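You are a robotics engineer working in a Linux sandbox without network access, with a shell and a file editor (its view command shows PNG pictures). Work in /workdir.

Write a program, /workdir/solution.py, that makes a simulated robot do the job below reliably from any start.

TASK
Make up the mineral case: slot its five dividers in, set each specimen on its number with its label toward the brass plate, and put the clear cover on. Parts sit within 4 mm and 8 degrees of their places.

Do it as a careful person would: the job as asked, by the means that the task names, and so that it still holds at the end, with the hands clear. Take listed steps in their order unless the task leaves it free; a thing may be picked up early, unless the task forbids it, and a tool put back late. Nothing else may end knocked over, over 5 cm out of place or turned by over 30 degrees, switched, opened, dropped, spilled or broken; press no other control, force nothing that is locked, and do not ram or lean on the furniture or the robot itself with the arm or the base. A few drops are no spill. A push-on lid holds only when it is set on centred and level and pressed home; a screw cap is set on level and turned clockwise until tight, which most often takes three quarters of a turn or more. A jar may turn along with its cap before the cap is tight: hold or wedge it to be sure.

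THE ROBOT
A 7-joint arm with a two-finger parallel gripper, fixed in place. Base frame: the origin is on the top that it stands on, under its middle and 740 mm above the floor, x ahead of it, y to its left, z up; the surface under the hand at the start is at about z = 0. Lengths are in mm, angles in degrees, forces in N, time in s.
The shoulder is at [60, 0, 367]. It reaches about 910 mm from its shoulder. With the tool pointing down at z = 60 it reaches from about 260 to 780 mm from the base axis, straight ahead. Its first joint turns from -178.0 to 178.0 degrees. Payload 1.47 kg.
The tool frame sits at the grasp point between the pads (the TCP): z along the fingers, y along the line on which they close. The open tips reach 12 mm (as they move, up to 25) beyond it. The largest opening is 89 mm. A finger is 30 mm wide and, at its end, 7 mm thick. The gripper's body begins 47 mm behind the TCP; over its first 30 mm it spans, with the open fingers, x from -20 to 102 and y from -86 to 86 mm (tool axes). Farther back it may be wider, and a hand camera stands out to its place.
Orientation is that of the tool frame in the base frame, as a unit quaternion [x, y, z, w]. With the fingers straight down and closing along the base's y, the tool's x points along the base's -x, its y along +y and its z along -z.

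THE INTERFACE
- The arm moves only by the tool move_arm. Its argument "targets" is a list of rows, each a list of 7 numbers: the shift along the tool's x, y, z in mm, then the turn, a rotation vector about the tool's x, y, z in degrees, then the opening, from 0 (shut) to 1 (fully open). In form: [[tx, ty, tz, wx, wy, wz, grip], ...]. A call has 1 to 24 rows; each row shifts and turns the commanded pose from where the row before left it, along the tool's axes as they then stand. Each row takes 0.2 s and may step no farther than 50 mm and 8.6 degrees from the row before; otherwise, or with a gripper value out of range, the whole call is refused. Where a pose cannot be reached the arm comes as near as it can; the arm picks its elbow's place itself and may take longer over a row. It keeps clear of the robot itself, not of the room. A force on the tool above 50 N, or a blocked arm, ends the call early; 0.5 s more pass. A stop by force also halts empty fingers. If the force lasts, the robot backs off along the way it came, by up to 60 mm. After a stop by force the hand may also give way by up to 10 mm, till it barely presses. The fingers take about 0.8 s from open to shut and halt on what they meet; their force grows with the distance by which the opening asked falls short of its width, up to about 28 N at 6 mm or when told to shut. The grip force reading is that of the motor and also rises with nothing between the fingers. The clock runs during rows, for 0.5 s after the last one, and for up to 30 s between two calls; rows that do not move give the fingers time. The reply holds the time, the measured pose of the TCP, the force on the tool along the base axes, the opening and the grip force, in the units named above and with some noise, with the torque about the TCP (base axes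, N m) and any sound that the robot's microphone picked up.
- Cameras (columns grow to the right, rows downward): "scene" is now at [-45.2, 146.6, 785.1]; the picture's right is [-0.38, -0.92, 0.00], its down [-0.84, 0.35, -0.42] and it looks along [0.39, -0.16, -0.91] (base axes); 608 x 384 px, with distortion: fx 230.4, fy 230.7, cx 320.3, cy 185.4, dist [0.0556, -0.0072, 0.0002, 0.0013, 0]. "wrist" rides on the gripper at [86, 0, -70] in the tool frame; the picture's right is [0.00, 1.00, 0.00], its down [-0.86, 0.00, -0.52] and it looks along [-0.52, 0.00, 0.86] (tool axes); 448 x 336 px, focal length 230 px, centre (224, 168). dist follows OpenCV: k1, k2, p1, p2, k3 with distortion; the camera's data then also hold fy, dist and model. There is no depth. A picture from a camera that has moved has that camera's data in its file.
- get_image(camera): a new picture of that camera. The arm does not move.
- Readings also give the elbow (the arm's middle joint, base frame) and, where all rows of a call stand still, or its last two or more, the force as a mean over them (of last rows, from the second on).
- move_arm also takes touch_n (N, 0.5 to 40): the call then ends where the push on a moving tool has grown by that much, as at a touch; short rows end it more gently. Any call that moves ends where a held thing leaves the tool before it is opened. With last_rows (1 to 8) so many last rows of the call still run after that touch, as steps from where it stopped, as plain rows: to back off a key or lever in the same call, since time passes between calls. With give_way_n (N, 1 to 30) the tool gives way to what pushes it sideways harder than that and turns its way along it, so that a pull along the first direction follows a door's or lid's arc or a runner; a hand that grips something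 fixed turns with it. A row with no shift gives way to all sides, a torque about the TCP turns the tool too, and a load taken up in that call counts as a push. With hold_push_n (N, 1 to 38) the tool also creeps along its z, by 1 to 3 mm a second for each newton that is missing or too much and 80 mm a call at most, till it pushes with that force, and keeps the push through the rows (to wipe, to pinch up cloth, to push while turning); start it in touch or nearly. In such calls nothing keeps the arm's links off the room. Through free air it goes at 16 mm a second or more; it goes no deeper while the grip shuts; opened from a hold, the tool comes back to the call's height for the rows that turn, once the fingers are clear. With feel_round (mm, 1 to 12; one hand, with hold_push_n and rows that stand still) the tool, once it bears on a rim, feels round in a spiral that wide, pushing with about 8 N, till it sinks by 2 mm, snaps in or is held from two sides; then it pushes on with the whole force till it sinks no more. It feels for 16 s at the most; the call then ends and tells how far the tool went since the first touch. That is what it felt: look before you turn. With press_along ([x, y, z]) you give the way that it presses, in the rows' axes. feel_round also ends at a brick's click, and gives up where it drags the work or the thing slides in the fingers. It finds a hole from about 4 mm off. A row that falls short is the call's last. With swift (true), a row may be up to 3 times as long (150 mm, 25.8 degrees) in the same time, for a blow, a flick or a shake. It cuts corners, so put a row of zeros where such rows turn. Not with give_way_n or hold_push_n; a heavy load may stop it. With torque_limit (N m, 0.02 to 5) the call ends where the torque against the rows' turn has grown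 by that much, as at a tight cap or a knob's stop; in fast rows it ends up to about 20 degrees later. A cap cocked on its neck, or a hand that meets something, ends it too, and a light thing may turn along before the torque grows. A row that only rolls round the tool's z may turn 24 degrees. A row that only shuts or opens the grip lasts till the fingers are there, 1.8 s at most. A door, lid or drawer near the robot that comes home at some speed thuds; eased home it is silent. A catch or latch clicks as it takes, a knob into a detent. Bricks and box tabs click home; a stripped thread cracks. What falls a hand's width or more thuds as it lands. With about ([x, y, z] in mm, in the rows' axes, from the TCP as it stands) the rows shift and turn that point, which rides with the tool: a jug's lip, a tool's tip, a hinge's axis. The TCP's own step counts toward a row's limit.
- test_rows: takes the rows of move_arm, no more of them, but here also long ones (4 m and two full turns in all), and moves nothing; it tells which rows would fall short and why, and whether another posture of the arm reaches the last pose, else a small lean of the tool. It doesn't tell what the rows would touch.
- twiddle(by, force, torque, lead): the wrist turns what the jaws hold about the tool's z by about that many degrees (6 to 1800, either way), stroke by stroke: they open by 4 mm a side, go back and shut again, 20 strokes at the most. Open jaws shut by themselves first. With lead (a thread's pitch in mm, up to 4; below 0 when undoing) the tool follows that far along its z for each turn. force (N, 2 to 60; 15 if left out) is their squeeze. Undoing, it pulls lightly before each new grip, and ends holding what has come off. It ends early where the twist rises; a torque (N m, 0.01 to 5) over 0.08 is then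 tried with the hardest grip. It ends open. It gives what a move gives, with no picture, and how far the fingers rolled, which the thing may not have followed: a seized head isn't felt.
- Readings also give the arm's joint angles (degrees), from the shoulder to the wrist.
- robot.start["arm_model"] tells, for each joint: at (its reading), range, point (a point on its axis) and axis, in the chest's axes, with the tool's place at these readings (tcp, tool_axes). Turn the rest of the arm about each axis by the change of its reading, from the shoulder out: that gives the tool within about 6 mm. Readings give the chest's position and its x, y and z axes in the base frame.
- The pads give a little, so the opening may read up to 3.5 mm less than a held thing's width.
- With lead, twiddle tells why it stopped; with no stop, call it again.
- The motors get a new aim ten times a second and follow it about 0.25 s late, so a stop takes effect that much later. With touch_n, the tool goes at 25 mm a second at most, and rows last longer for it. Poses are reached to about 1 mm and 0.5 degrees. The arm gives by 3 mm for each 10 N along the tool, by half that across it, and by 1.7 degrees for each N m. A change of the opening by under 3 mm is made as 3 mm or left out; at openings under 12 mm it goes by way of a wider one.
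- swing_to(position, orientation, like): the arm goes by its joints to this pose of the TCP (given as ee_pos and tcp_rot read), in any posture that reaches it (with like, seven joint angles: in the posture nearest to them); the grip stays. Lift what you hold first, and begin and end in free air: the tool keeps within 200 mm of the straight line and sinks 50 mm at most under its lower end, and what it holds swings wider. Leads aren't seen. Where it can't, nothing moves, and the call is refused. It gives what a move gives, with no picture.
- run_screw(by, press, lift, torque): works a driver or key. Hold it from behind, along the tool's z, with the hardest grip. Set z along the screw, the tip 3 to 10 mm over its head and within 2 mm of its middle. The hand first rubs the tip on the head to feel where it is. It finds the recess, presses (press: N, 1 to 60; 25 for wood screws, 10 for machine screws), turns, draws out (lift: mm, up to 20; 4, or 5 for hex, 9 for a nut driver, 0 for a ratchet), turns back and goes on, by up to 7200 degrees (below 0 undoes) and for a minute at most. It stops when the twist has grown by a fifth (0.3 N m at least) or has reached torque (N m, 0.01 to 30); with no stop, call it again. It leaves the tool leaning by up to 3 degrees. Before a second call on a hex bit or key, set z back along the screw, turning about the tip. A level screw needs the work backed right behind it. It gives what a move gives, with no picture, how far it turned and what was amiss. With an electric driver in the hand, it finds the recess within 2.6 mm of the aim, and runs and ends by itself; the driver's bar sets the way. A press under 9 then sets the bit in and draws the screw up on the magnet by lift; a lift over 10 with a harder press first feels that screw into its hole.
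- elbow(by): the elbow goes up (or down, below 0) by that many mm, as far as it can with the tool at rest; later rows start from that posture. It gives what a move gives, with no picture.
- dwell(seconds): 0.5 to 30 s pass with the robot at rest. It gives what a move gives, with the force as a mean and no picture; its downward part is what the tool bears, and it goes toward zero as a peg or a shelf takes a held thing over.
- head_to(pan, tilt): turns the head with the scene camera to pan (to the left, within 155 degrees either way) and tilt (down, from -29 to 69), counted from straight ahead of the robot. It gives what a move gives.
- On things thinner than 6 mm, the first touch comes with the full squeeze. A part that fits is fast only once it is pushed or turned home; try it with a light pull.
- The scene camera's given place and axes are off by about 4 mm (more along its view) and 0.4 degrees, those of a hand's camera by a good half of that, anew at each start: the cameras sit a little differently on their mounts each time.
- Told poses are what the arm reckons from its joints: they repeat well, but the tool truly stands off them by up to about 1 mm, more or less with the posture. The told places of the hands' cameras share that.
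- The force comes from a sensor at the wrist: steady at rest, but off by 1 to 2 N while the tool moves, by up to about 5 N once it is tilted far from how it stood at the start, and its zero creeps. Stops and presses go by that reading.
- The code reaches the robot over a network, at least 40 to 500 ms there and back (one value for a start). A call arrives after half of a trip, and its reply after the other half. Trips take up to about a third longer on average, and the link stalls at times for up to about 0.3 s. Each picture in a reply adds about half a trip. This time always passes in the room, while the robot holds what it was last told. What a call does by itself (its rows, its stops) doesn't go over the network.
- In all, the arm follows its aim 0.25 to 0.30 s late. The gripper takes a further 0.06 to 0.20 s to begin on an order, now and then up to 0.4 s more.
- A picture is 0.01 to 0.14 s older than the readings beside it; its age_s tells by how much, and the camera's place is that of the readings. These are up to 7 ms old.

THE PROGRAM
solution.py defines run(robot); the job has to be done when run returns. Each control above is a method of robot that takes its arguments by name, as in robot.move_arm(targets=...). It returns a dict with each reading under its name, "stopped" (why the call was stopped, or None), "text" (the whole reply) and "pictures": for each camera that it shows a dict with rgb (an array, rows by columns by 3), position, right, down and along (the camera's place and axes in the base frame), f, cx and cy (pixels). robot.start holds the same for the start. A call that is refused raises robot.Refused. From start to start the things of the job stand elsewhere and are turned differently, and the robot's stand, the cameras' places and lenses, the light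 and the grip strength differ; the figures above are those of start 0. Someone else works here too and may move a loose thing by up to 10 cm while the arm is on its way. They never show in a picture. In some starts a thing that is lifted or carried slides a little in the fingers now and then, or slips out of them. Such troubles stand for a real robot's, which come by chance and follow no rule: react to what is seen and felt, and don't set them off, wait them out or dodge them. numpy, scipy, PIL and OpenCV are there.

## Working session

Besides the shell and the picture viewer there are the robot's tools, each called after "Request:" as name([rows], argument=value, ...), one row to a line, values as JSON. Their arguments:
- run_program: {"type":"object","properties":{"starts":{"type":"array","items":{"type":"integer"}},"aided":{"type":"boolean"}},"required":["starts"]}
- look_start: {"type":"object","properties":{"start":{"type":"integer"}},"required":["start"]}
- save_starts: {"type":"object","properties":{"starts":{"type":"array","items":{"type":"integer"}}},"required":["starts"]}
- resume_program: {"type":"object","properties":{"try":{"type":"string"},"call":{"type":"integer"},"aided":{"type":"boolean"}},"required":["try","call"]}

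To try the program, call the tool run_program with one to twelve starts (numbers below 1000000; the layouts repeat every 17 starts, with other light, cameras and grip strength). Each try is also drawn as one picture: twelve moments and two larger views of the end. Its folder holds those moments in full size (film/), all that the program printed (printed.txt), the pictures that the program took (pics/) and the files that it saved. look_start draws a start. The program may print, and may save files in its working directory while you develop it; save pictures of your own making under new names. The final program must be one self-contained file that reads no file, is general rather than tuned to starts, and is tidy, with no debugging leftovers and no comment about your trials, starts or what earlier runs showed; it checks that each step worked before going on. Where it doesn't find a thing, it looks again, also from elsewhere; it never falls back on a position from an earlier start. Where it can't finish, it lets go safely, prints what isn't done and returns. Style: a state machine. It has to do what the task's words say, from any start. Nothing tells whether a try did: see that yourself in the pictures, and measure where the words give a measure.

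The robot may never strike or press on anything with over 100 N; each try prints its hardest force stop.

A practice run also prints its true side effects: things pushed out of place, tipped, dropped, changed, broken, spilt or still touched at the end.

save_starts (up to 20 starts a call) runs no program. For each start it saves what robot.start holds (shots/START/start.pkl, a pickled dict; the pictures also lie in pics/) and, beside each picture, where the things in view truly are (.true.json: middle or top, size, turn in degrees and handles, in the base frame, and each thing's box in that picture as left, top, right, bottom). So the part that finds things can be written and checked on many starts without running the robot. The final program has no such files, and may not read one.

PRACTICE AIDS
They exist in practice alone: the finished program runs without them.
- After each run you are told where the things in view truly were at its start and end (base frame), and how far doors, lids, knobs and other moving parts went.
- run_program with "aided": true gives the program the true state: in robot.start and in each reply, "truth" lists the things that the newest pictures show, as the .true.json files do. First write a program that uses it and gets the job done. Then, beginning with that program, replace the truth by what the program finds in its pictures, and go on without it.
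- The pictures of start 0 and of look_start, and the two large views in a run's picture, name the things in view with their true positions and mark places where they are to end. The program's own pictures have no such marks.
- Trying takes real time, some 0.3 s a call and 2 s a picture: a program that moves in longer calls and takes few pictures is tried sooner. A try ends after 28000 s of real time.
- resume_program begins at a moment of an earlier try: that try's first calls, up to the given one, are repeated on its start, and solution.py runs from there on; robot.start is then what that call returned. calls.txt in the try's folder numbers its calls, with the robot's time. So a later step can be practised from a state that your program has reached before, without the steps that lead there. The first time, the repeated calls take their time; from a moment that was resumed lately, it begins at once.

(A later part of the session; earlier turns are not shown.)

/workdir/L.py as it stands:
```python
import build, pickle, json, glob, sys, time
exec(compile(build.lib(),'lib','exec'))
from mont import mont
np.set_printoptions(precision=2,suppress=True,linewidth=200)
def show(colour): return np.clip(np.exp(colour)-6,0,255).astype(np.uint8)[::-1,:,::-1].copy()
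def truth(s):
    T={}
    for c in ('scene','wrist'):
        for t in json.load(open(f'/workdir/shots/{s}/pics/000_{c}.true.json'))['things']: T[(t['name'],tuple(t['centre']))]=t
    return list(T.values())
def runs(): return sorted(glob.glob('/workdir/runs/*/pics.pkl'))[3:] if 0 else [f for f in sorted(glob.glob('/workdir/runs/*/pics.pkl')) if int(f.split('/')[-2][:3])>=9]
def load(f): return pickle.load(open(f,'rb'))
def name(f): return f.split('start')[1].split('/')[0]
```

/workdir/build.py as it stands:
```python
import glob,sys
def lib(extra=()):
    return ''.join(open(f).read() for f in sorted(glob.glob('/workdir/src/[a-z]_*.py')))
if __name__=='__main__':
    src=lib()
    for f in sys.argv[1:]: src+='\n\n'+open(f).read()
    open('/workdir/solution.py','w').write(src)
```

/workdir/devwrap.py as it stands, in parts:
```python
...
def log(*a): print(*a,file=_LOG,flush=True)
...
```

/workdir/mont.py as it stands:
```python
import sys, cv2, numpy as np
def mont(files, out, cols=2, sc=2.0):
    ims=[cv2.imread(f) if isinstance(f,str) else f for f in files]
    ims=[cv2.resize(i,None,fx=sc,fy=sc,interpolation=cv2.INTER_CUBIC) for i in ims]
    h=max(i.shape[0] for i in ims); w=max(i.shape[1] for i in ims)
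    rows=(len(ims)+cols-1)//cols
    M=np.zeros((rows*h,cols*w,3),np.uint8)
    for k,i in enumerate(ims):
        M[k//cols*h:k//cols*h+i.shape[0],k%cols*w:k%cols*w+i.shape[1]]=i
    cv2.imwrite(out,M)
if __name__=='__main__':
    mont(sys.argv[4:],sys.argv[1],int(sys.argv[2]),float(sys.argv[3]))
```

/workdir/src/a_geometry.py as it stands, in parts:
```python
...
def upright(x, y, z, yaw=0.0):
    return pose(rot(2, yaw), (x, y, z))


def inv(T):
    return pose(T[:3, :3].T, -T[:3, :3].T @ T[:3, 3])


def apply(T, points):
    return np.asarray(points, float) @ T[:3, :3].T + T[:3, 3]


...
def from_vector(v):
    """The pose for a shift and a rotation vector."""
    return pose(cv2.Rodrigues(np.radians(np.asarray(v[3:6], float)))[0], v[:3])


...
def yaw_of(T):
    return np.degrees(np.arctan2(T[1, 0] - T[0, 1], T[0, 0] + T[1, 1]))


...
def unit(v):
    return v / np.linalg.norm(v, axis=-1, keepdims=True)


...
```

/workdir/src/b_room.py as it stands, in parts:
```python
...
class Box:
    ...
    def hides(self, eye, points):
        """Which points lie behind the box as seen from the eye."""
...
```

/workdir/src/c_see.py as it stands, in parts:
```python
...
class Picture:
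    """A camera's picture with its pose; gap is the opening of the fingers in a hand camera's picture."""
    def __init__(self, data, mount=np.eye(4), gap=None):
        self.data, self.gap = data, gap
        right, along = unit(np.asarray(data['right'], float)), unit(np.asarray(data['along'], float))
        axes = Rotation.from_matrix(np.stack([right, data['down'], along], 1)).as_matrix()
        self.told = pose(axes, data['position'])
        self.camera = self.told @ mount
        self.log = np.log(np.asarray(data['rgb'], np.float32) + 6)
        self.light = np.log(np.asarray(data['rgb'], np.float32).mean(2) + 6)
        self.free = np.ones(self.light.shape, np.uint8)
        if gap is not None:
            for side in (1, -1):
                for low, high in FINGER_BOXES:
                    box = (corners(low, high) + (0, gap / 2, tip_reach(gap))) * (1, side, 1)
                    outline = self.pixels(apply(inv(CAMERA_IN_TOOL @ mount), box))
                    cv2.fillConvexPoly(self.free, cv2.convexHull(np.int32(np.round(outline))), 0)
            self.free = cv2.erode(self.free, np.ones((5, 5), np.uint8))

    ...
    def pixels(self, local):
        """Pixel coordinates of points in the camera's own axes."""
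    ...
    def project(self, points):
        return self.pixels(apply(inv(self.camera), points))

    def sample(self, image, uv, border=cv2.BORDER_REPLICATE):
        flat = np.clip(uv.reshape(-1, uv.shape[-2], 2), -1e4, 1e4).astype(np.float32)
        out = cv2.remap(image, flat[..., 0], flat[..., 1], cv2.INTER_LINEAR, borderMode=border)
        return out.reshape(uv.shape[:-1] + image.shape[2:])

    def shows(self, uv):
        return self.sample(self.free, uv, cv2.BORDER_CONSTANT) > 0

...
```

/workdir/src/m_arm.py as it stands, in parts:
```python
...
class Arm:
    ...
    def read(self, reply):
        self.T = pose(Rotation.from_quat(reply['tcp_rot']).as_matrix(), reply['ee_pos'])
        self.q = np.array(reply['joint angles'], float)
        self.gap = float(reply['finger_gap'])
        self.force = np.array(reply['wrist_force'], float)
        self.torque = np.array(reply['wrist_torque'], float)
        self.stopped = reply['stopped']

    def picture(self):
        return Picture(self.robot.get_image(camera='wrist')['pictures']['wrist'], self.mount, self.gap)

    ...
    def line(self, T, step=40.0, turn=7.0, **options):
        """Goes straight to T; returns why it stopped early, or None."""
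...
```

View /workdir/view/a.png

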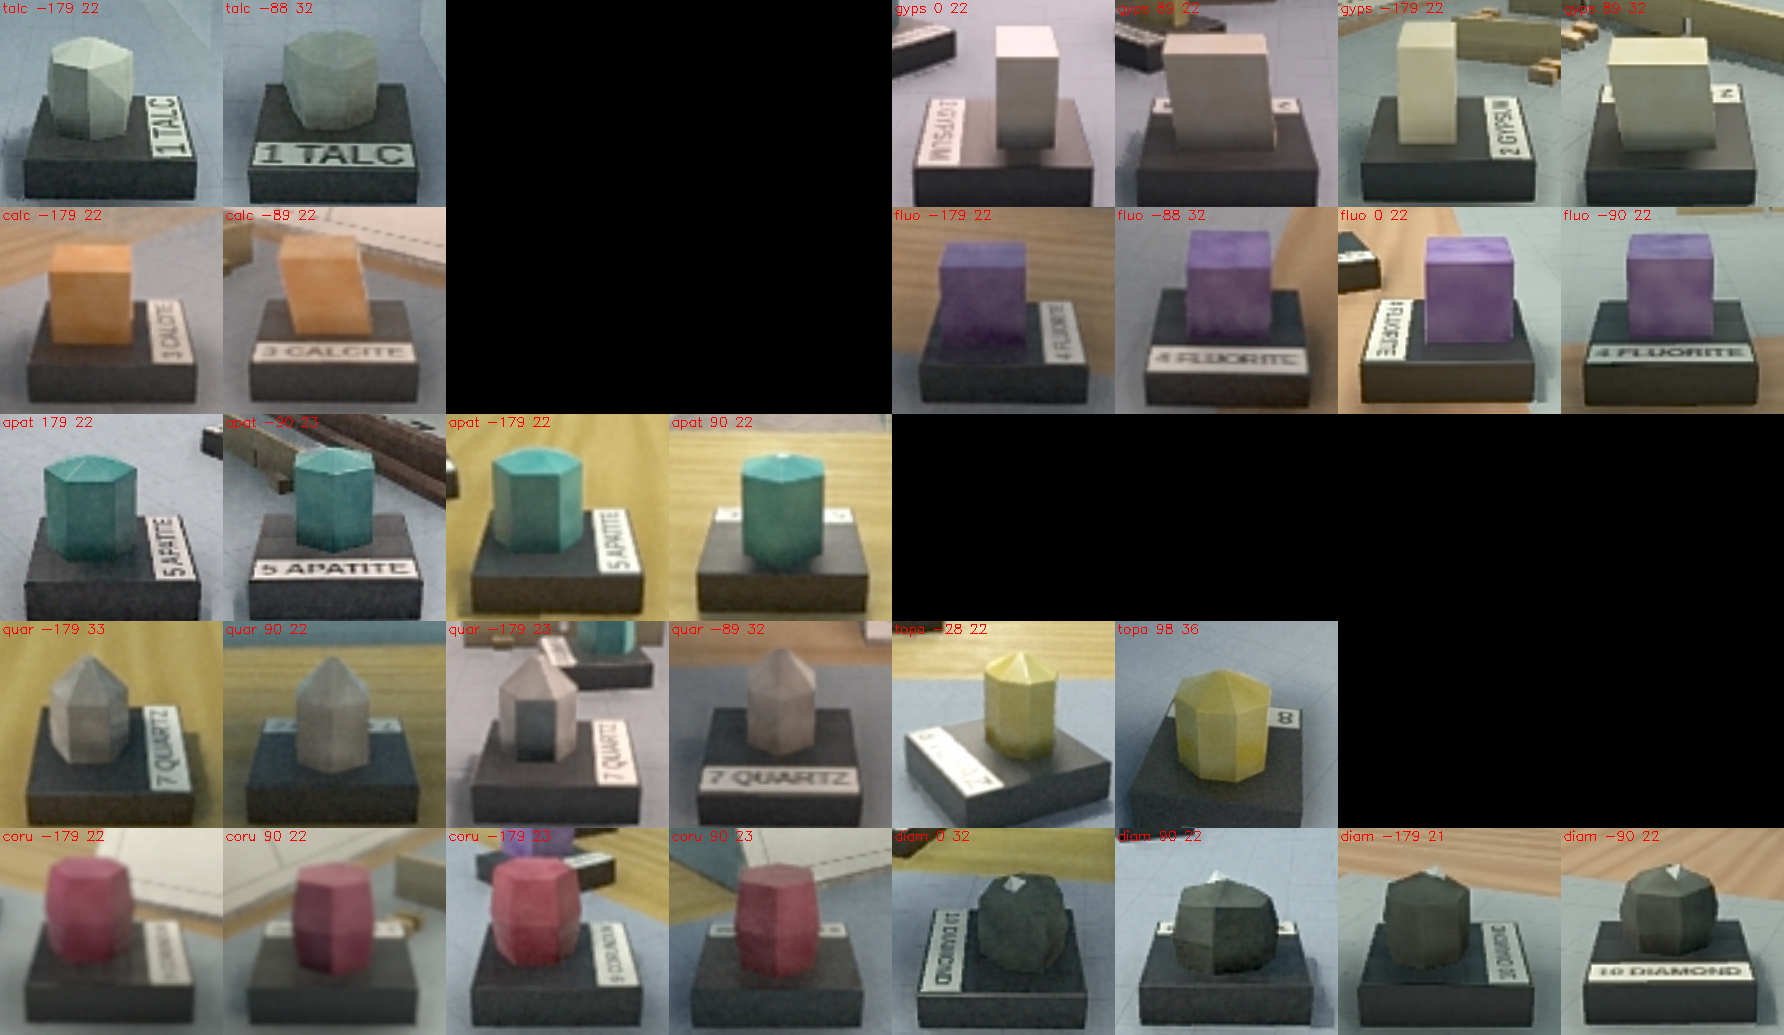

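```bash
cd /workdir && python3 - <<'E'
s=open('src/c_see.py').read()
s=s.replace("""        self.log = np.log(np.asarray(data['rgb'], np.float32) + 6)
        self.light = np.log(np.asarray(data['rgb'], np.float32).mean(2) + 6)
        self.free = np.ones(self.light.shape, np.uint8)
""","""        self.rgb = np.asarray(data['rgb'], np.float32)
        self.log = np.log(self.rgb + 6)
        self.light = np.log(self.rgb.mean(2) + 6)
        self.free = np.ones(self.light.shape, np.uint8)
""")
s=s.replace("""    def sample(self, image, uv, border=cv2.BORDER_REPLICATE):
        flat = np.clip(uv.reshape(-1, uv.shape[-2], 2), -1e4, 1e4).astype(np.float32)
        out = cv2.remap(image, flat[..., 0], flat[..., 1], cv2.INTER_LINEAR, borderMode=border)
""","""    def sample(self, image, uv, border=cv2.BORDER_REPLICATE, method=cv2.INTER_LINEAR):
        flat = np.clip(uv.reshape(-1, uv.shape[-2], 2), -1e4, 1e4).astype(np.float32)
        out = cv2.remap(image, flat[..., 0], flat[..., 1], method, borderMode=border)
""")
open('src/c_see.py','w').write(s)
E
cat > src/d_fit.py <<'E'


# ---------------------------------------------------------------- fitting edge models to pictures

BRIGHTER, DARKER, EITHER, UNSEEN = 1, -1, 0, 2     # how a thing or its top face stands out at an edge
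UP = np.array([0.0, 0, 1])


def prism_edges(outline, bottom, top, silhouette, rim, corner=UNSEEN, foot=None):
    """Edges of an upright prism as (start, end, left face, right face, look as an outline, look between faces)."""
    edges, count = [], len(outline)
    points = np.c_[outline, np.zeros(count)]
    for k in range(count):
        a, b, c = points[k], points[(k + 1) % count], points[(k + 2) % count]
        side, following = unit(np.cross(b - a, UP)), unit(np.cross(c - b, UP))
        edges.append((a + top * UP, b + top * UP, UP, side, silhouette, rim))
        edges.append((a + bottom * UP, b + bottom * UP, side, -UP, silhouette if foot is None else foot, UNSEEN))
        edges.append((b + bottom * UP, b + top * UP, side, following, silhouette, corner))
    return edges


def patch_edges(outline, height, look):
    """Edges of a flat, level patch."""
    points = np.c_[outline, np.full(len(outline), height)]
    return [(a, b, UP, UP, UNSEEN, look) for a, b in zip(points, np.roll(points, -1, 0))]


def oblong(x0, y0, x1, y1):
    return [(x0, y0), (x1, y0), (x1, y1), (x0, y1)]


class Shape:
    """A thing's edges, cut into short pieces, and the solid boxes (low, high) that can hide them."""

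    def __init__(self, edges, solids=(), piece=7.0, scale=1.0):
        rows = []
        for number, (a, b, *rest) in enumerate(edges):
            a, b = scale * np.asarray(a, float), scale * np.asarray(b, float)
            count = max(1, round(np.linalg.norm(b - a) / piece))
            rows += [(a + (b - a) * (k + 0.5) / count, (b - a) / count / 2, *rest, number) for k in range(count)]
        self.middle, self.half, self.left, self.right, self.outline, self.inner, self.edge = map(np.array, zip(*rows))
        self.solids = [scale * np.array(solid, float) for solid in solids]


def edge_evidence(shape, T, picture, pivot, spread, hiders):
    """Looks across every visible piece for steps in colour.

    Gives the pieces' numbers, their motion in pixels per unit of the pose, and the steps' places and strengths.
    """
    eye = apply(inv(T), picture.eye)
    sight = unit(eye - shape.middle)
    left, right = (sight * shape.left).sum(1), (sight * shape.right).sum(1)
    look = np.where((left > 0) & (right > 0), shape.inner, shape.outline)
    sign = np.where(left > 0, look, -look)
    middle, half = apply(T, shape.middle), shape.half @ T[:3, :3].T
    visible = (np.maximum(left, right) > 0.03) & (look != UNSEEN)
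    visible &= (middle - picture.eye) @ picture.camera[:3, 2] > 30
    lifted = middle + 0.6 * unit(picture.eye - middle)
    for box in [Box(T, *solid) for solid in shape.solids] + list(hiders):
        visible &= ~box.hides(picture.eye, lifted)
    centre = picture.project(middle)
    along = (picture.project(middle + half) - picture.project(middle - half)) / 2
    visible &= np.linalg.norm(along, axis=1) > 0.7
    visible &= picture.shows(centre[:, None] + along[:, None] * np.array([-0.8, 0.8])[:, None]).all(1)
    index = np.flatnonzero(visible)
    if not len(index):
        return index, np.zeros((0, 6)), np.zeros((0, 5)), np.zeros((0, 5))
    middle, centre, along, sign = middle[index], centre[index], along[index], sign[index]
    across = unit(along[:, ::-1] * (1, -1))
    axes = pivot[:3, :3].T[:, None]
    motion = np.concatenate([axes + 0 * middle, np.radians(1) * np.cross(axes, middle - pivot[:3, 3])])
    J = ((picture.project(middle + 0.1 * motion) - centre) * across).sum(-1).T / 0.1
    reach = np.clip(2.2 * np.linalg.norm(J * spread, axis=1).max(), 0, 36) + 4
    offsets = np.arange(-np.ceil(reach), np.ceil(reach) + 0.1, 0.5)
    uv = (centre[:, None, None] + along[:, None, None] * np.linspace(-0.8, 0.8, 7)[:, None, None]
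          + across[:, None, None] * offsets[:, None])
    profile = picture.sample(picture.rgb, uv, method=cv2.INTER_CUBIC).mean(1)
    slope = ndimage.gaussian_filter1d(profile, 1.2, axis=1, order=1, mode='nearest') * 2
    step = np.where(sign[:, None] == EITHER, np.sqrt((slope ** 2).mean(2)), sign[:, None] * slope.mean(2))
    contrast = step / (ndimage.gaussian_filter1d(profile.mean(2), 3, axis=1, mode='nearest') + 25)
    before, here, after = step[:, :-2], step[:, 1:-1], step[:, 2:]
    peak = (here > before) & (here >= after) & picture.shows(uv[:, 3, 1:-1])
    strength = np.where(peak, np.maximum(contrast[:, 1:-1], 0), 0)
    strength = strength ** 2 / (strength ** 2 + 0.045 ** 2)
    place = offsets[1:-1] + 0.25 * (before - after) / np.minimum(before - 2 * here + after, -1e-6)
    best = np.argsort(-strength, axis=1)[:, :5]
    return index, J, np.take_along_axis(place, best, 1) * peak.any(), np.take_along_axis(strength, best, 1)


class Fit:
    """The pose at which a shape's edges agree best with pictures, near a guess.

    spread gives the guess's doubt along and about the pivot's axes. quality is the share of the visible
    edges that were found, count the number of visible pieces, doubt what is left of the spread.
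    """

    def __init__(self, shape, guess, pictures, spread, pivot=None, hiders=()):
        pivot = guess if pivot is None else pivot
        spread = np.maximum(np.asarray(spread, float), 1e-3)
        self.T, self.quality, self.count, self.doubt = guess, 0.0, 0, spread
        total, window = np.zeros(6), spread
        for wide in (True, False, False):
            frame = pivot @ from_vector(total)
            found = [edge_evidence(shape, self.T, picture, frame, window, hiders) for picture in pictures]
            self.pieces, J, place, strength = (np.concatenate(part) for part in zip(*found))
            if len(J) < 4:
                self.quality = 0.0
                return
            moves, blur = np.zeros((1, 6)), 0.9
            if wide:
                moves, blur = self.best_guesses(J, place, strength, spread)
            for width in np.geomspace(blur, 0.55, 7 if wide else 4):
                agree = strength * np.exp(-0.5 * ((place - (moves @ J.T)[..., None]) / width) ** 2)
                share = agree / (agree.sum(-1, keepdims=True) + 0.15) / (0.6 * width + 0.1) ** 2
                normal = np.einsum('cp,pi,pj->cij', share.sum(-1), J, J) + np.diag(spread ** -2)
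                moves = np.linalg.solve(normal, ((share * place).sum(-1) @ J - total / spread ** 2)[..., None])[..., 0]
            agree = strength * np.exp(-0.5 * ((place - (moves @ J.T)[..., None]) / 0.7) ** 2)
            best = np.argmax(agree.max(-1).sum(-1) - 0.15 * ((moves / spread) ** 2).sum(1))
            total, window = total + moves[best], np.minimum(spread, 0.6)
            self.T = pivot @ from_vector(total) @ inv(pivot) @ guess
        self.agree = agree[best].max(-1)
        self.miss = np.take_along_axis(place, agree[best].argmax(-1)[:, None], 1)[:, 0] - J @ moves[best]
        self.J = J
        self.quality, self.count = self.agree.mean(), len(J)
        self.move, self.doubt = total, np.sqrt(np.diag(np.linalg.inv(normal[best])))

    @staticmethod
    def best_guesses(J, place, strength, spread):
        """The most promising of many random moves, and how far off they may still be in pixels."""
        rng = np.random.default_rng(1)
        reach = np.sqrt(((J * spread) ** 2).mean(0))
        blur = float(np.clip((np.prod(np.maximum(reach, 1)) / 40) ** (1 / max((reach > 1).sum(), 1)), 1.0, 3.5))
        moves = rng.normal(size=(2000 if reach.max() > 1.5 else 150, 6)) * spread
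        moves[0] = 0
        offsets = np.arange(-45, 45.1, 0.5)
        table = (strength[:, None] * np.exp(-0.5 * ((place[:, None] - offsets[:, None]) / blur) ** 2)).max(-1)
        column = np.clip(np.rint((moves @ J.T + 45) * 2).astype(int), 0, len(offsets) - 1)
        score = table[np.arange(len(J)), column].sum(1)
        return moves[np.r_[0, np.argsort(-score)[:24]]], blur
E
cat > src/e_parts.py <<'E'


# ---------------------------------------------------------------- the parts (each frame lies under the part's middle)

PITCH, FLOOR, WALL_TOP = 48.0, 6.0, 19.0
DIVIDER_HEIGHT, DIVIDER_HALF = 18.0, 1.5
SHORT_HALF, LONG_HALF = 49.5, 121.5
BASE_HALF, BASE_HEIGHT = 21.0, 10.0
LABEL = (-19.5, -19.5, 19.5, -9.5)


def specimen_shape(scale):
    h = BASE_HALF
    edges = prism_edges(oblong(-h, -h, h, h), 0, BASE_HEIGHT, DARKER, BRIGHTER)
    edges += patch_edges(oblong(*LABEL), BASE_HEIGHT, BRIGHTER)
    return Shape(edges, [((-14, -7.5, BASE_HEIGHT), (14, 17.5, 36))], 6.0, scale)


def divider_shape(half, scale):
    t, top = DIVIDER_HALF, DIVIDER_HEIGHT
    edges = prism_edges(oblong(-half, -t, half, t), 0, top, EITHER, BRIGHTER)
    if half == SHORT_HALF:
        for x in (-2.2, 2.2):
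            edges.append(((x, -t, top), (x, t, top), UP, UP, UNSEEN, BRIGHTER if x < 0 else DARKER))
    return Shape(edges, (), 9.0, scale)
E
cat >> L.py <<'E'
def draw(P,shape,T,fit=None,size=80,px=320,centre=None):
    c=P.project(apply(T,shape.middle.mean(0) if centre is None else centre)[None])[0]; k=px/size
    A=np.array([[k,0,px/2-k*c[0]],[0,k,px/2-k*c[1]]]); im=cv2.warpAffine(np.uint8(255*(P.rgb[:,:,::-1]/255)**.75),A,(px,px),flags=cv2.INTER_CUBIC)
    idx=edge_evidence(shape,T,P,T,np.zeros(6),())[0]
    ag=dict(zip(fit.pieces,fit.agree)) if fit is not None and fit.count else {}
    for i in idx:
        a,b=P.project(apply(T,[shape.middle[i]-.35*shape.half[i],shape.middle[i]+.35*shape.half[i]]))@A[:,:2].T+A[:,2]
        cv2.line(im,np.int32(a*16),np.int32(b*16),(0,255,0) if ag.get(i,1)>.4 else (0,0,255),1,cv2.LINE_AA,4)
    return im
def text(im,s,row=0): cv2.putText(im,s,(2,12+14*row),0,.45,(0,255,255)); return im
def cal(): return pickle.load(open('/workdir/cal.pkl','rb'))
E
python3 t2.py >/dev/null; cat > t4.py <<'E'
from L import *
kind=sys.argv[1]; rng=np.random.default_rng(0); rows=[]; ims=[]; miss={}; tt=[]
for f,(M,C,s,corr) in cal().items():
    D=load(f); z=C[2,3]-6; by={}
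    for p in D['pics']:
        if kind in p['tag'] and not p['tag'].startswith('side'): by.setdefault(p['tag'],[]).append(p)
    for k,ps in by.items():
        t=D['known'][k]; sh=specimen_shape(1) if kind=='specimen' else divider_shape(SHORT_HALF if 'short' in k else LONG_HALF,1)
        X=upright(*t['centre'][:2],z,t['yaw']); Ps=[Picture(p['pic'],M,p['gap']) for p in ps]; Fs=[]
        for P in Ps:
            t0=time.time(); F=Fit(sh,X@upright(*rng.normal(0,2.5,2),0,rng.normal(0,4 if 'long' not in k else 1.5)),[P],(4,4,.3,0,0,6 if 'long' not in k else 2.5)); tt.append(time.time()-t0); Fs.append(F)
            e=inv(X)@F.T; rows.append([*e[:3,3],yaw_of(e),F.quality,F.count])
            if F.quality<.45 or np.abs(e[:2,3]).max()>1.5 or abs(yaw_of(e))>1.5 or rng.random()<.02: ims.append(text(text(draw(P,sh,F.T,F,size=110 if kind=='specimen' else 200,px=290),'%s %s q%.2f'%(name(f),k[:8],F.quality)),str(np.r_[e[:2,3],yaw_of(e)].round(1)),1))
        if all(F.quality>.45 for F in Fs) and len(Fs)==2:
            F=Fit(sh,Fs[0].T,Ps,(1,1,.3,0,0,1)); 
            for i,m,a,J in zip(F.pieces,F.miss,F.agree,F.J):
                if a>.2: miss.setdefault(sh.edge[i],[]).append(m/np.linalg.norm(J[:3]))
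            e=inv(Fs[0].T)@Fs[1].T; miss.setdefault('pair',[]).append([*e[:2,3],yaw_of(e),F.move[2]])
rows=np.array(rows); print(len(rows),'time',np.mean(tt),'\nmed',np.median(rows,0),'\np90abs',np.percentile(abs(rows),90,0),'\nq',np.percentile(rows[:,4],[1,5,25,50]))
pr=np.array(miss.pop('pair')); print('pair',np.percentile(abs(pr),[50,90,100],0),np.median(pr,0))
print({int(k):round(float(np.median(v)),2) for k,v in sorted(miss.items())}); print(len(ims)); mont(ims[:24],'view/a.png',6,1)
E
python3 t4.py specimen
```

```text
169 time 0.009071859382313384 
med [-0.05 -0.45  0.57  0.04  0.63 39.  ] 
p90abs [ 1.22  1.33  0.93  0.9   0.75 50.  ] 
q [0.13 0.42 0.57 0.63]
pair [[0.39 0.4  0.24 1.19]
 [1.36 0.88 0.75 1.47]
 [5.2  3.41 1.73 1.96]] [ 0.07  0.2  -0.03  1.19]
{0: -0.09, 1: 0.21, 2: -0.06, 3: -0.2, 4: -0.24, 5: -0.04, 6: -0.41, 7: -0.25, 8: 0.14, 9: -0.19, 10: -0.21, 11: 0.12, 12: -0.1, 13: -0.55, 14: 0.21, 15: -0.58}
34
```

View /workdir/view/a.png

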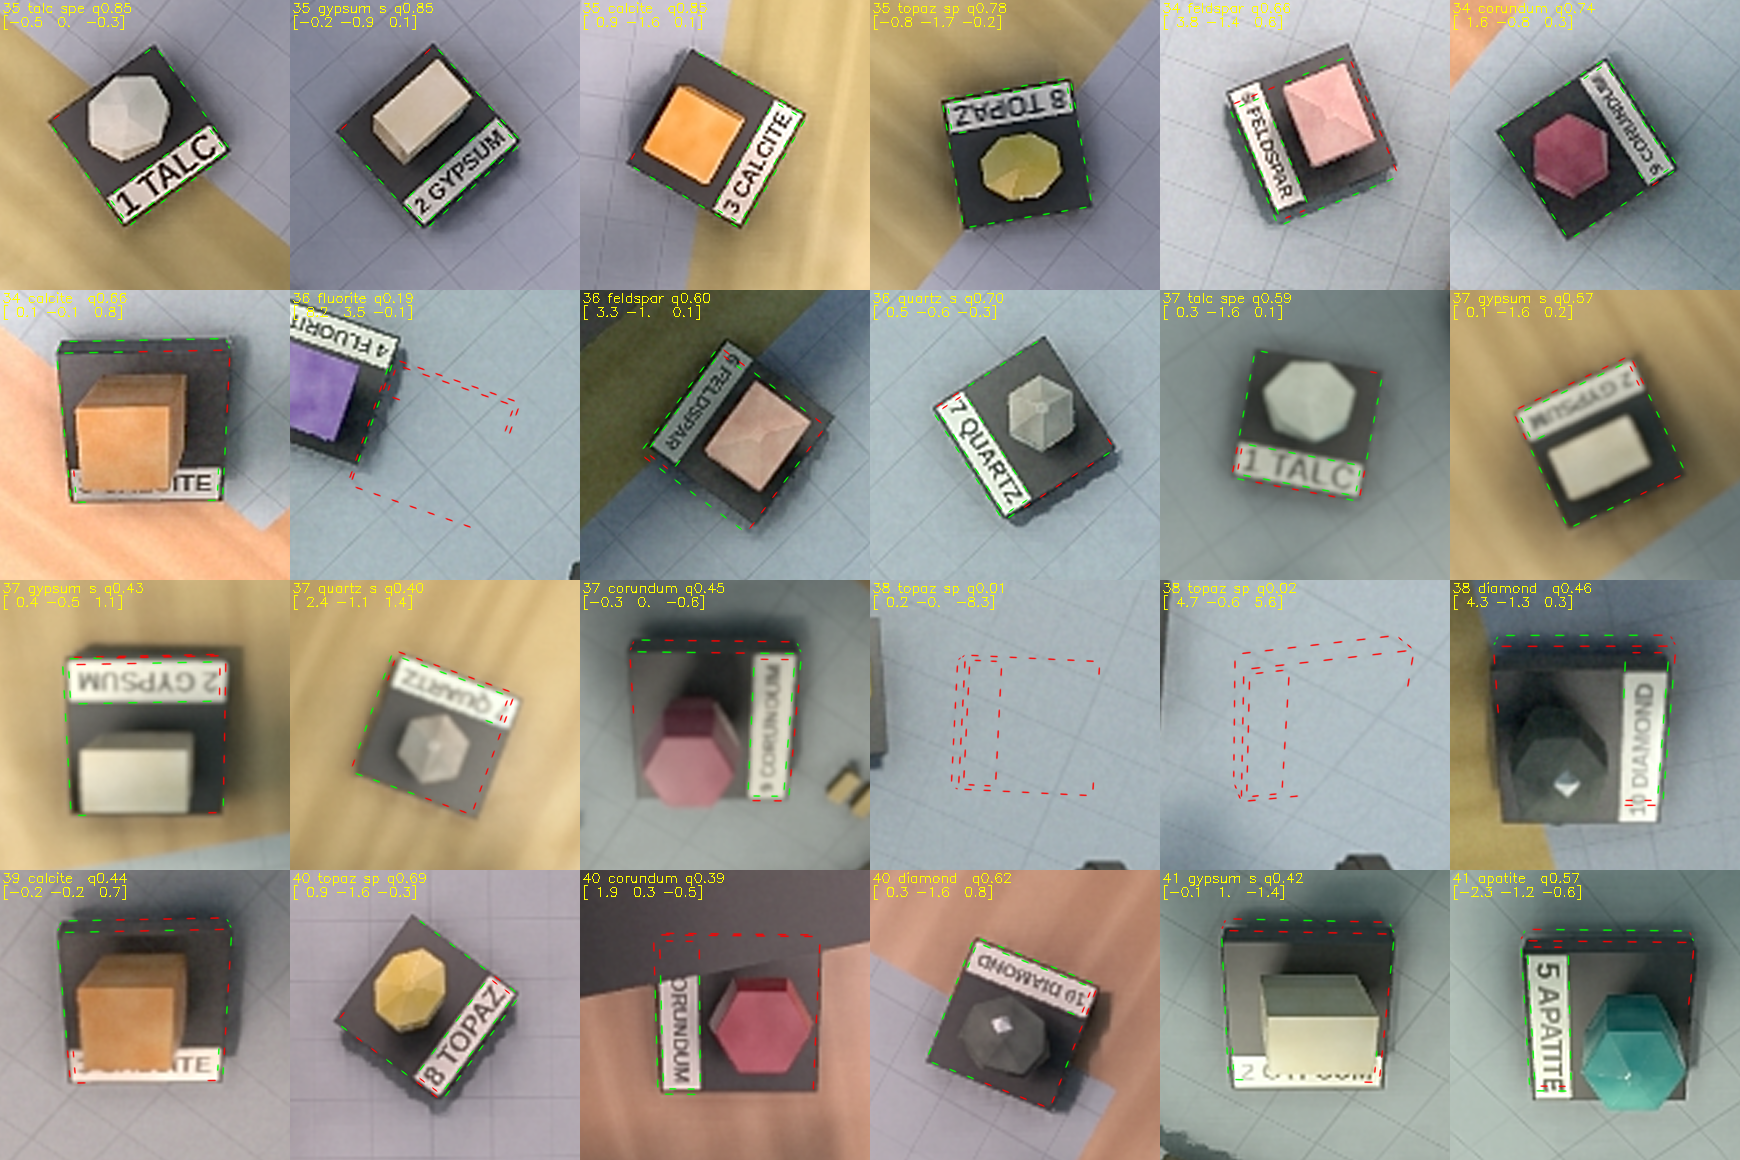

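```bash
cd /workdir && cat > t5.py <<'E'
from L import *
items=[]
for f,(M,C,s,corr) in cal().items():
    if name(f) in ('34','37','39'): continue
    D=load(f); z=C[2,3]-6; by={}
    for p in D['pics']:
        if 'specimen' in p['tag']: by.setdefault(p['tag'].replace('side ',''),[]).append(p)
    for k,ps in by.items():
        t=D['known'][k]; items.append((upright(*t['centre'][:2],z,t['yaw']),[Picture(p['pic'],M,p['gap']) for p in ps]))
def shape(v):
    h,H,lx,l0,l1=v
    return Shape(prism_edges(oblong(-h,-h,h,h),0,H,DARKER,BRIGHTER)+patch_edges(oblong(-lx,l0,lx,l1),H,BRIGHTER),[((-14,-7.5,H),(14,17.5,36))],6.)
def score(v):
    sh=shape(v); F=[Fit(sh,X,Ps,(.8,.8,.7,0,0,.8)) for X,Ps in items]; return np.mean([f.quality for f in F]),np.median([f.move for f in F],0)
v=np.array([21,11.5,20,-20,-9.]); best=score(v); print(best)
for st in (.5,.25):
    for i in range(5):
        for sg in (1,-1):
            while True:
                w=v.copy(); w[i]+=sg*st; s=score(w)
                if s[0]>best[0]: v,best=w,s
                else: break
    print(v,best)
E
time python3 t5.py
```

```text
(np.float64(0.6765256101801503), array([-0.1 , -0.23,  1.09, -0.  , -0.  ,  0.1 ]))
[ 21.   11.5  20.  -19.5 -10. ] (np.float64(0.745331065249494), array([-0.09, -0.3 ,  1.26, -0.  , -0.  ,  0.16]))
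[ 21.    11.5   20.   -19.75 -10.  ] (np.float64(0.7535330265334736), array([-0.09, -0.24,  1.26, -0.  , -0.  ,  0.12]))
real	0m23.884s
user	0m23.386s
sys	0m0.648s
```

```bash
cd /workdir && sed -i 's/PITCH, FLOOR, WALL_TOP = 48.0, 6.0, 19.0/PITCH, FLOOR, WALL_TOP = 48.0, 5.2, 19.0/; s/BASE_HALF, BASE_HEIGHT = 21.0, 10.0/BASE_HALF, BASE_HEIGHT = 21.0, 12.0/; s/^LABEL = .*/LABEL = (-19.9, -19.8, 19.9, -10.0)/' src/e_parts.py && sed -i 's/z=C\[2,3\]-6/z=C[2,3]-FLOOR/; s/F.quality<.45 or np.abs(e\[:2,3\]).max()>1.5 or abs(yaw_of(e))>1.5 or rng.random()<.02/F.quality<.45 or np.abs(e[:2,3]).max()>1.7 or abs(yaw_of(e))>1.5/; s/ims\[:24\]/ims[:12]/' t4.py && python3 t4.py specimen && cp view/a.png view/b.png && python3 t4.py divider && python3 mont.py view/a.png 1 1 view/b.png view/a.png
```

```text
169 time 0.009265872853747486 
med [-0.05 -0.15  0.19  0.08  0.79 46.  ] 
p90abs [ 0.75  0.94  0.41  0.54  0.92 52.  ] 
q [0.15 0.56 0.71 0.79]
pair [[0.24 0.24 0.17 0.21]
 [0.81 0.65 0.35 0.58]
 [3.72 1.12 0.93 1.01]] [0.06 0.09 0.02 0.04]
{0: -0.15, 1: 0.24, 2: 0.03, 3: -0.04, 4: -0.05, 5: 0.01, 6: -0.09, 7: -0.07, 8: 0.07, 9: -0.04, 10: -0.07, 11: 0.06, 12: 0.03, 13: -0.04, 14: 0.03, 15: -0.1}
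7
72 time 0.00923234886593289 
med [-0.26  0.2  -0.03  0.05  0.8  41.  ] 
p90abs [ 4.4   0.75  0.26  0.47  0.91 56.  ] 
q [0.54 0.59 0.74 0.8 ]
pair [[ 0.54  0.2   0.06  0.16]
 [ 7.47  0.63  0.17  0.61]
 [15.57  0.93  0.22  1.01]] [ 0.   -0.03 -0.02 -0.07]
{0: -0.09, 1: 0.05, 2: 0.16, 3: 0.01, 4: -0.05, 5: -0.15, 6: -0.16, 7: 0.19, 8: 0.31, 9: 0.24, 10: 0.18, 11: -0.22, 12: 0.42, 13: 0.23}
15
```

View /workdir/view/a.png

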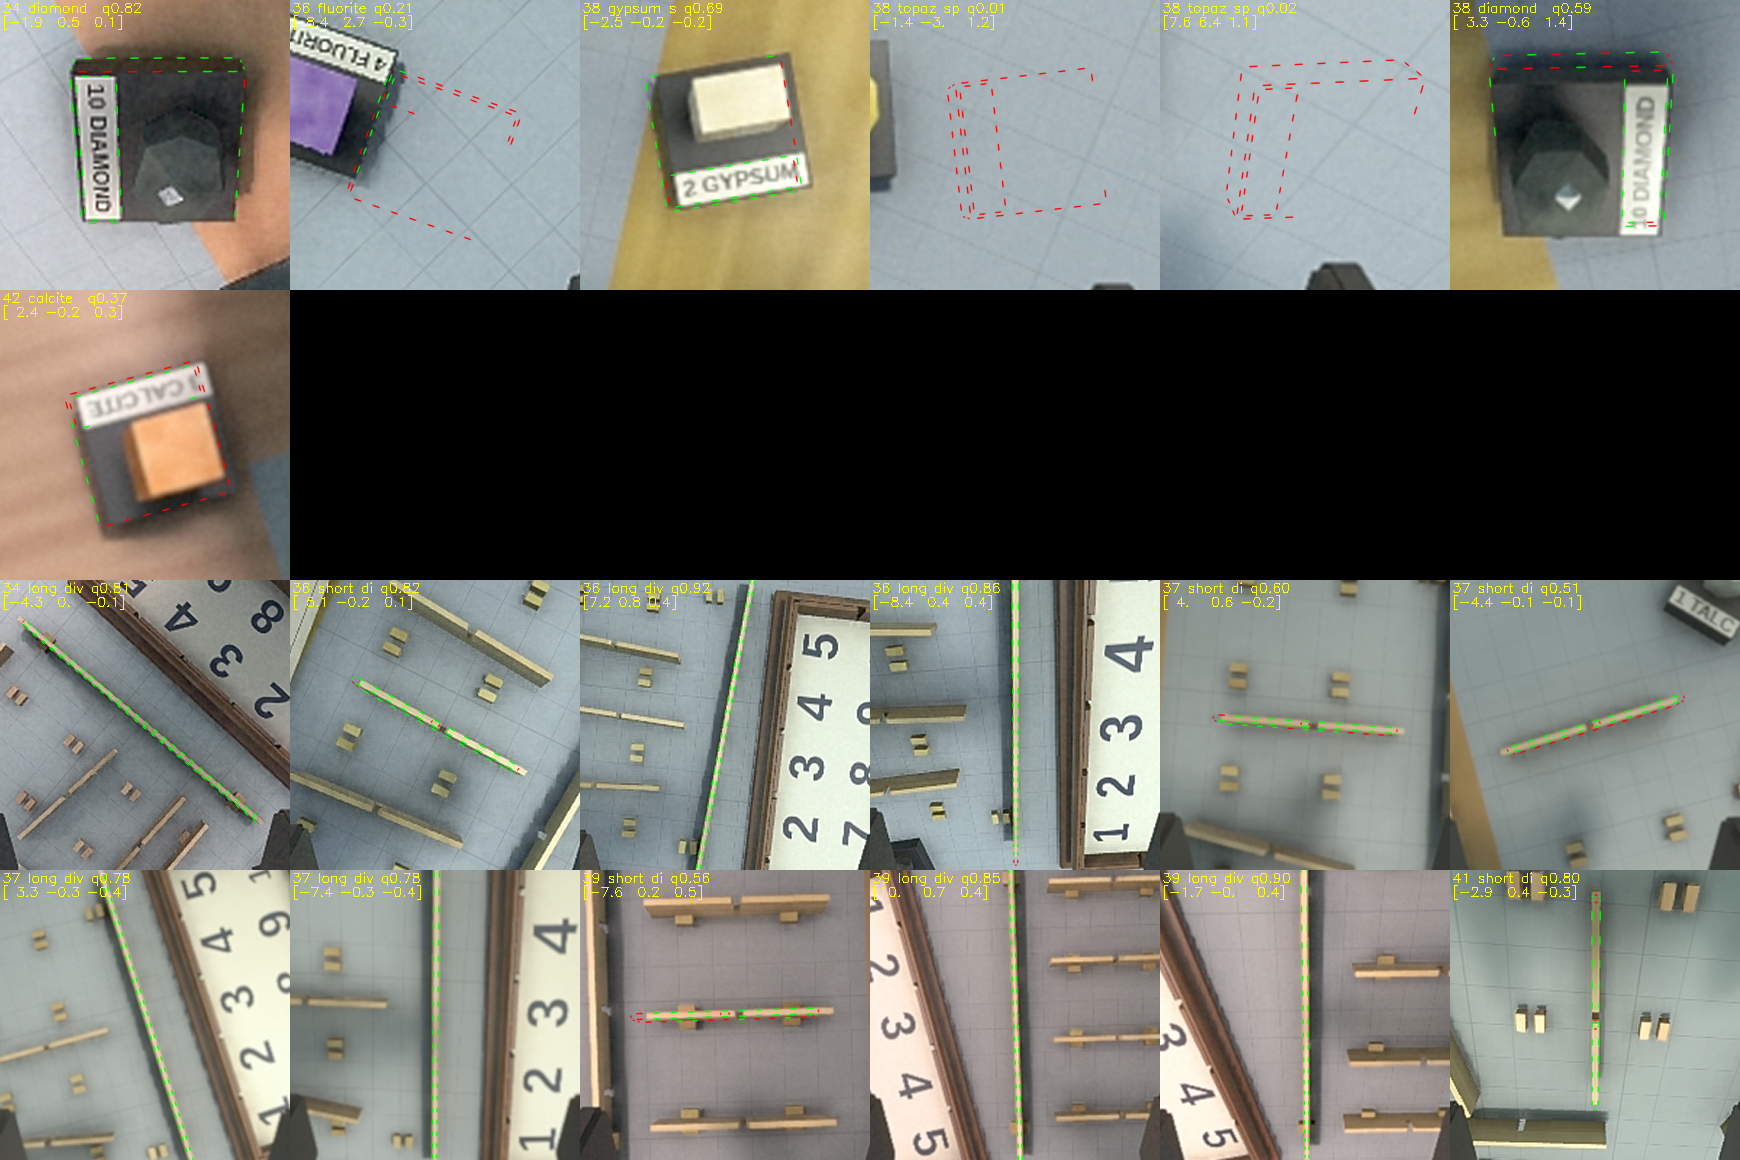

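```bash
cd /workdir && python3 - <<'E'
s=open('src/d_fit.py').read()
i=s.index('class Fit:')
s=s[:i]+'''class Fit:
    """The pose at which a shape's edges agree best with pictures, near a guess.

    spread gives the guess's doubt along and about the pivot's axes. quality is the share of the visible
    edges that were found, count the number of visible pieces, doubt what is left of the spread.
    """

    def __init__(self, shape, guess, pictures, spread, pivot=None, hiders=()):
        pivot = guess if pivot is None else pivot
        spread = np.maximum(np.asarray(spread, float), 1e-3)
        self.T, self.quality, self.count, self.move, self.doubt = guess, 0.0, 0, np.zeros(6), spread
        for starts, window in ((self.scattered, spread), (self.along_axes, spread), (None, np.minimum(spread, 0.6))):
            frame = pivot @ from_vector(self.move)
            found = [edge_evidence(shape, self.T, picture, frame, window, hiders) for picture in pictures]
            self.pieces, self.J, self.place, self.strength = (np.concatenate(part) for part in zip(*found))
            if len(self.J) < 4:
                return
            moves, blur = starts(spread) if starts else (np.zeros((1, 6)), 0.8)
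            for width in np.geomspace(blur, 0.55, 6):
                agree = self.agreement(moves, width)
                share = agree / (agree.sum(-1, keepdims=True) + 0.12) / (0.6 * width + 0.1) ** 2
                normal = np.einsum('cp,pi,pj->cij', share.sum(-1), self.J, self.J) + np.diag(spread ** -2)
                pull = (share * self.place).sum(-1) @ self.J - self.move / spread ** 2
                moves = np.linalg.solve(normal, pull[..., None])[..., 0]
            agree = self.agreement(moves, 0.75).max(-1)
            best = np.argmax(agree.sum(-1) - 0.1 * (((self.move + moves) / spread) ** 2).sum(1))
            self.move = self.move + moves[best]
            self.T = pivot @ from_vector(self.move) @ inv(pivot) @ guess
        self.agree = agree[best]
        self.quality, self.count = self.agree.mean(), len(self.J)
        self.doubt = np.sqrt(np.diag(np.linalg.inv(normal[best])))

    def agreement(self, moves, width):
        return self.strength * np.exp(-0.5 * ((self.place - (moves @ self.J.T)[..., None]) / width) ** 2)

    def most_promising(self, moves, blur):
        offsets = np.arange(-45, 45.1, 0.25)
        table = (self.strength[:, None] * np.exp(-0.5 * ((self.place[:, None] - offsets[:, None]) / blur) ** 2)).max(-1)
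        column = np.clip(np.rint((moves @ self.J.T + 45) * 4).astype(int), 0, len(offsets) - 1)
        score = table[np.arange(len(self.J)), column].sum(1)
        return np.vstack([np.zeros(6), moves[np.argsort(-score)[:24]]]), blur

    def scattered(self, spread):
        """Starting moves picked from random ones, and how far off they may still be in pixels."""
        reach = np.sqrt(((self.J * spread) ** 2).mean(0))
        blur = np.clip((np.prod(np.maximum(reach, 1)) / 40) ** (1 / max((reach > 1).sum(), 1)), 1.0, 3.5)
        return self.most_promising(np.random.default_rng(1).normal(size=(2000, 6)) * spread, blur)

    def along_axes(self, spread):
        """Starting moves along each axis alone, which find the few edges that fix it."""
        reach = np.abs(self.J * spread).max(0)
        moves = [np.eye(6)[k] * (step * spread[k] - self.move[k]) for k in np.flatnonzero(reach > 0.5)
                 for step in np.linspace(-2.5, 2.5, int(min(reach[k], 14) * 3) + 2)]
        return np.array([np.zeros(6)] + moves), 1.0
'''
s=s.replace("strength = strength ** 2 / (strength ** 2 + 0.045 ** 2)","strength = strength ** 1.5 / (strength ** 1.5 + 0.07 ** 1.5)")
open('src/d_fit.py','w').write(s)
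s=open('src/e_parts.py').read()
s=s.replace("((-14, -7.5, BASE_HEIGHT), (14, 17.5, 36))","((-10, -4, BASE_HEIGHT), (10, 14, 34))")
open('src/e_parts.py','w').write(s)
s=open('t4.py').read()
s=s.replace("""            for i,m,a,J in zip(F.pieces,F.miss,F.agree,F.J):
                if a>.2: miss.setdefault(sh.edge[i],[]).append(m/np.linalg.norm(J[:3]))
""","").replace("F.quality>.45 for","F.quality>.35 for").replace("F.quality<.45","F.quality<.35")
open('t4.py','w').write(s)
E
python3 t4.py specimen && cp view/a.png view/b.png && python3 t4.py divider && python3 mont.py view/a.png 1 1 view/b.png view/a.png
```

```text
169 time 0.013810657185210278 
med [-0.04 -0.16  0.19  0.1   0.73 46.  ] 
p90abs [ 0.76  0.91  0.45  0.55  0.86 54.  ] 
q [0.13 0.52 0.64 0.73]
pair [[0.23 0.21 0.13 0.19]
 [0.61 0.66 0.3  0.6 ]
 [1.18 1.06 0.55 1.43]] [ 0.04  0.03  0.04 -0.09]
{}
5
72 time 0.014749609761767916 
med [-0.27  0.19 -0.03  0.06  0.72 41.  ] 
p90abs [ 1.02  0.74  0.26  0.46  0.84 56.  ] 
q [0.51 0.53 0.64 0.72]
pair [[0.27 0.2  0.05 0.21]
 [0.73 0.64 0.15 0.58]
 [1.85 0.93 0.18 1.04]] [ 0.12  0.   -0.02 -0.13]
{}
1
```

```bash
cd /workdir && cat > t3.py <<'E'
from L import *
ims=[]
for f,(M,C,s,corr) in cal().items():
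    D=load(f)
    print(name(f),D['known'].get('case cover'))
    for p in D['pics']:
        if 'cover' in p['tag']: ims.append(text(p['pic']['rgb'][:,:,::-1].copy(),name(f)+p['tag']))
print(len(ims)); mont(ims[:12],'view/a.png',3,1.35)
E
python3 t3.py
```

```text
35 None
34 {'name': 'case cover', 'centre': [371.0, -326.0, 33.0], 'size': [263.0, 119.0, 66.0], 'yaw': -2.0, 'tilt': 0, 'foot_top_z': [0.0, 66.0]}
36 None
37 {'name': 'case cover', 'centre': [369.0, -297.0, 26.0], 'size': [262.0, 118.0, 66.0], 'yaw': -113.0, 'tilt': 0, 'foot_top_z': [-6.0, 59.0]}
38 {'name': 'case cover', 'centre': [44.0, -384.0, 25.0], 'size': [263.0, 119.0, 66.0], 'yaw': -167.0, 'tilt': 0, 'foot_top_z': [-8.0, 58.0]}
39 None
40 {'name': 'case cover', 'centre': [402.0, -230.0, 28.0], 'size': [263.0, 119.0, 66.0], 'yaw': -99.0, 'tilt': 0, 'foot_top_z': [-5.0, 61.0]}
41 {'name': 'case cover', 'centre': [226.0, -321.0, 29.0], 'size': [263.0, 119.0, 66.0], 'yaw': -140.0, 'tilt': 0, 'foot_top_z': [-4.0, 62.0]}
42 {'name': 'case cover', 'centre': [64.0, -365.0, 24.0], 'size': [263.0, 119.0, 66.0], 'yaw': -169.0, 'tilt': 0, 'foot_top_z': [-9.0, 57.0]}
16
```

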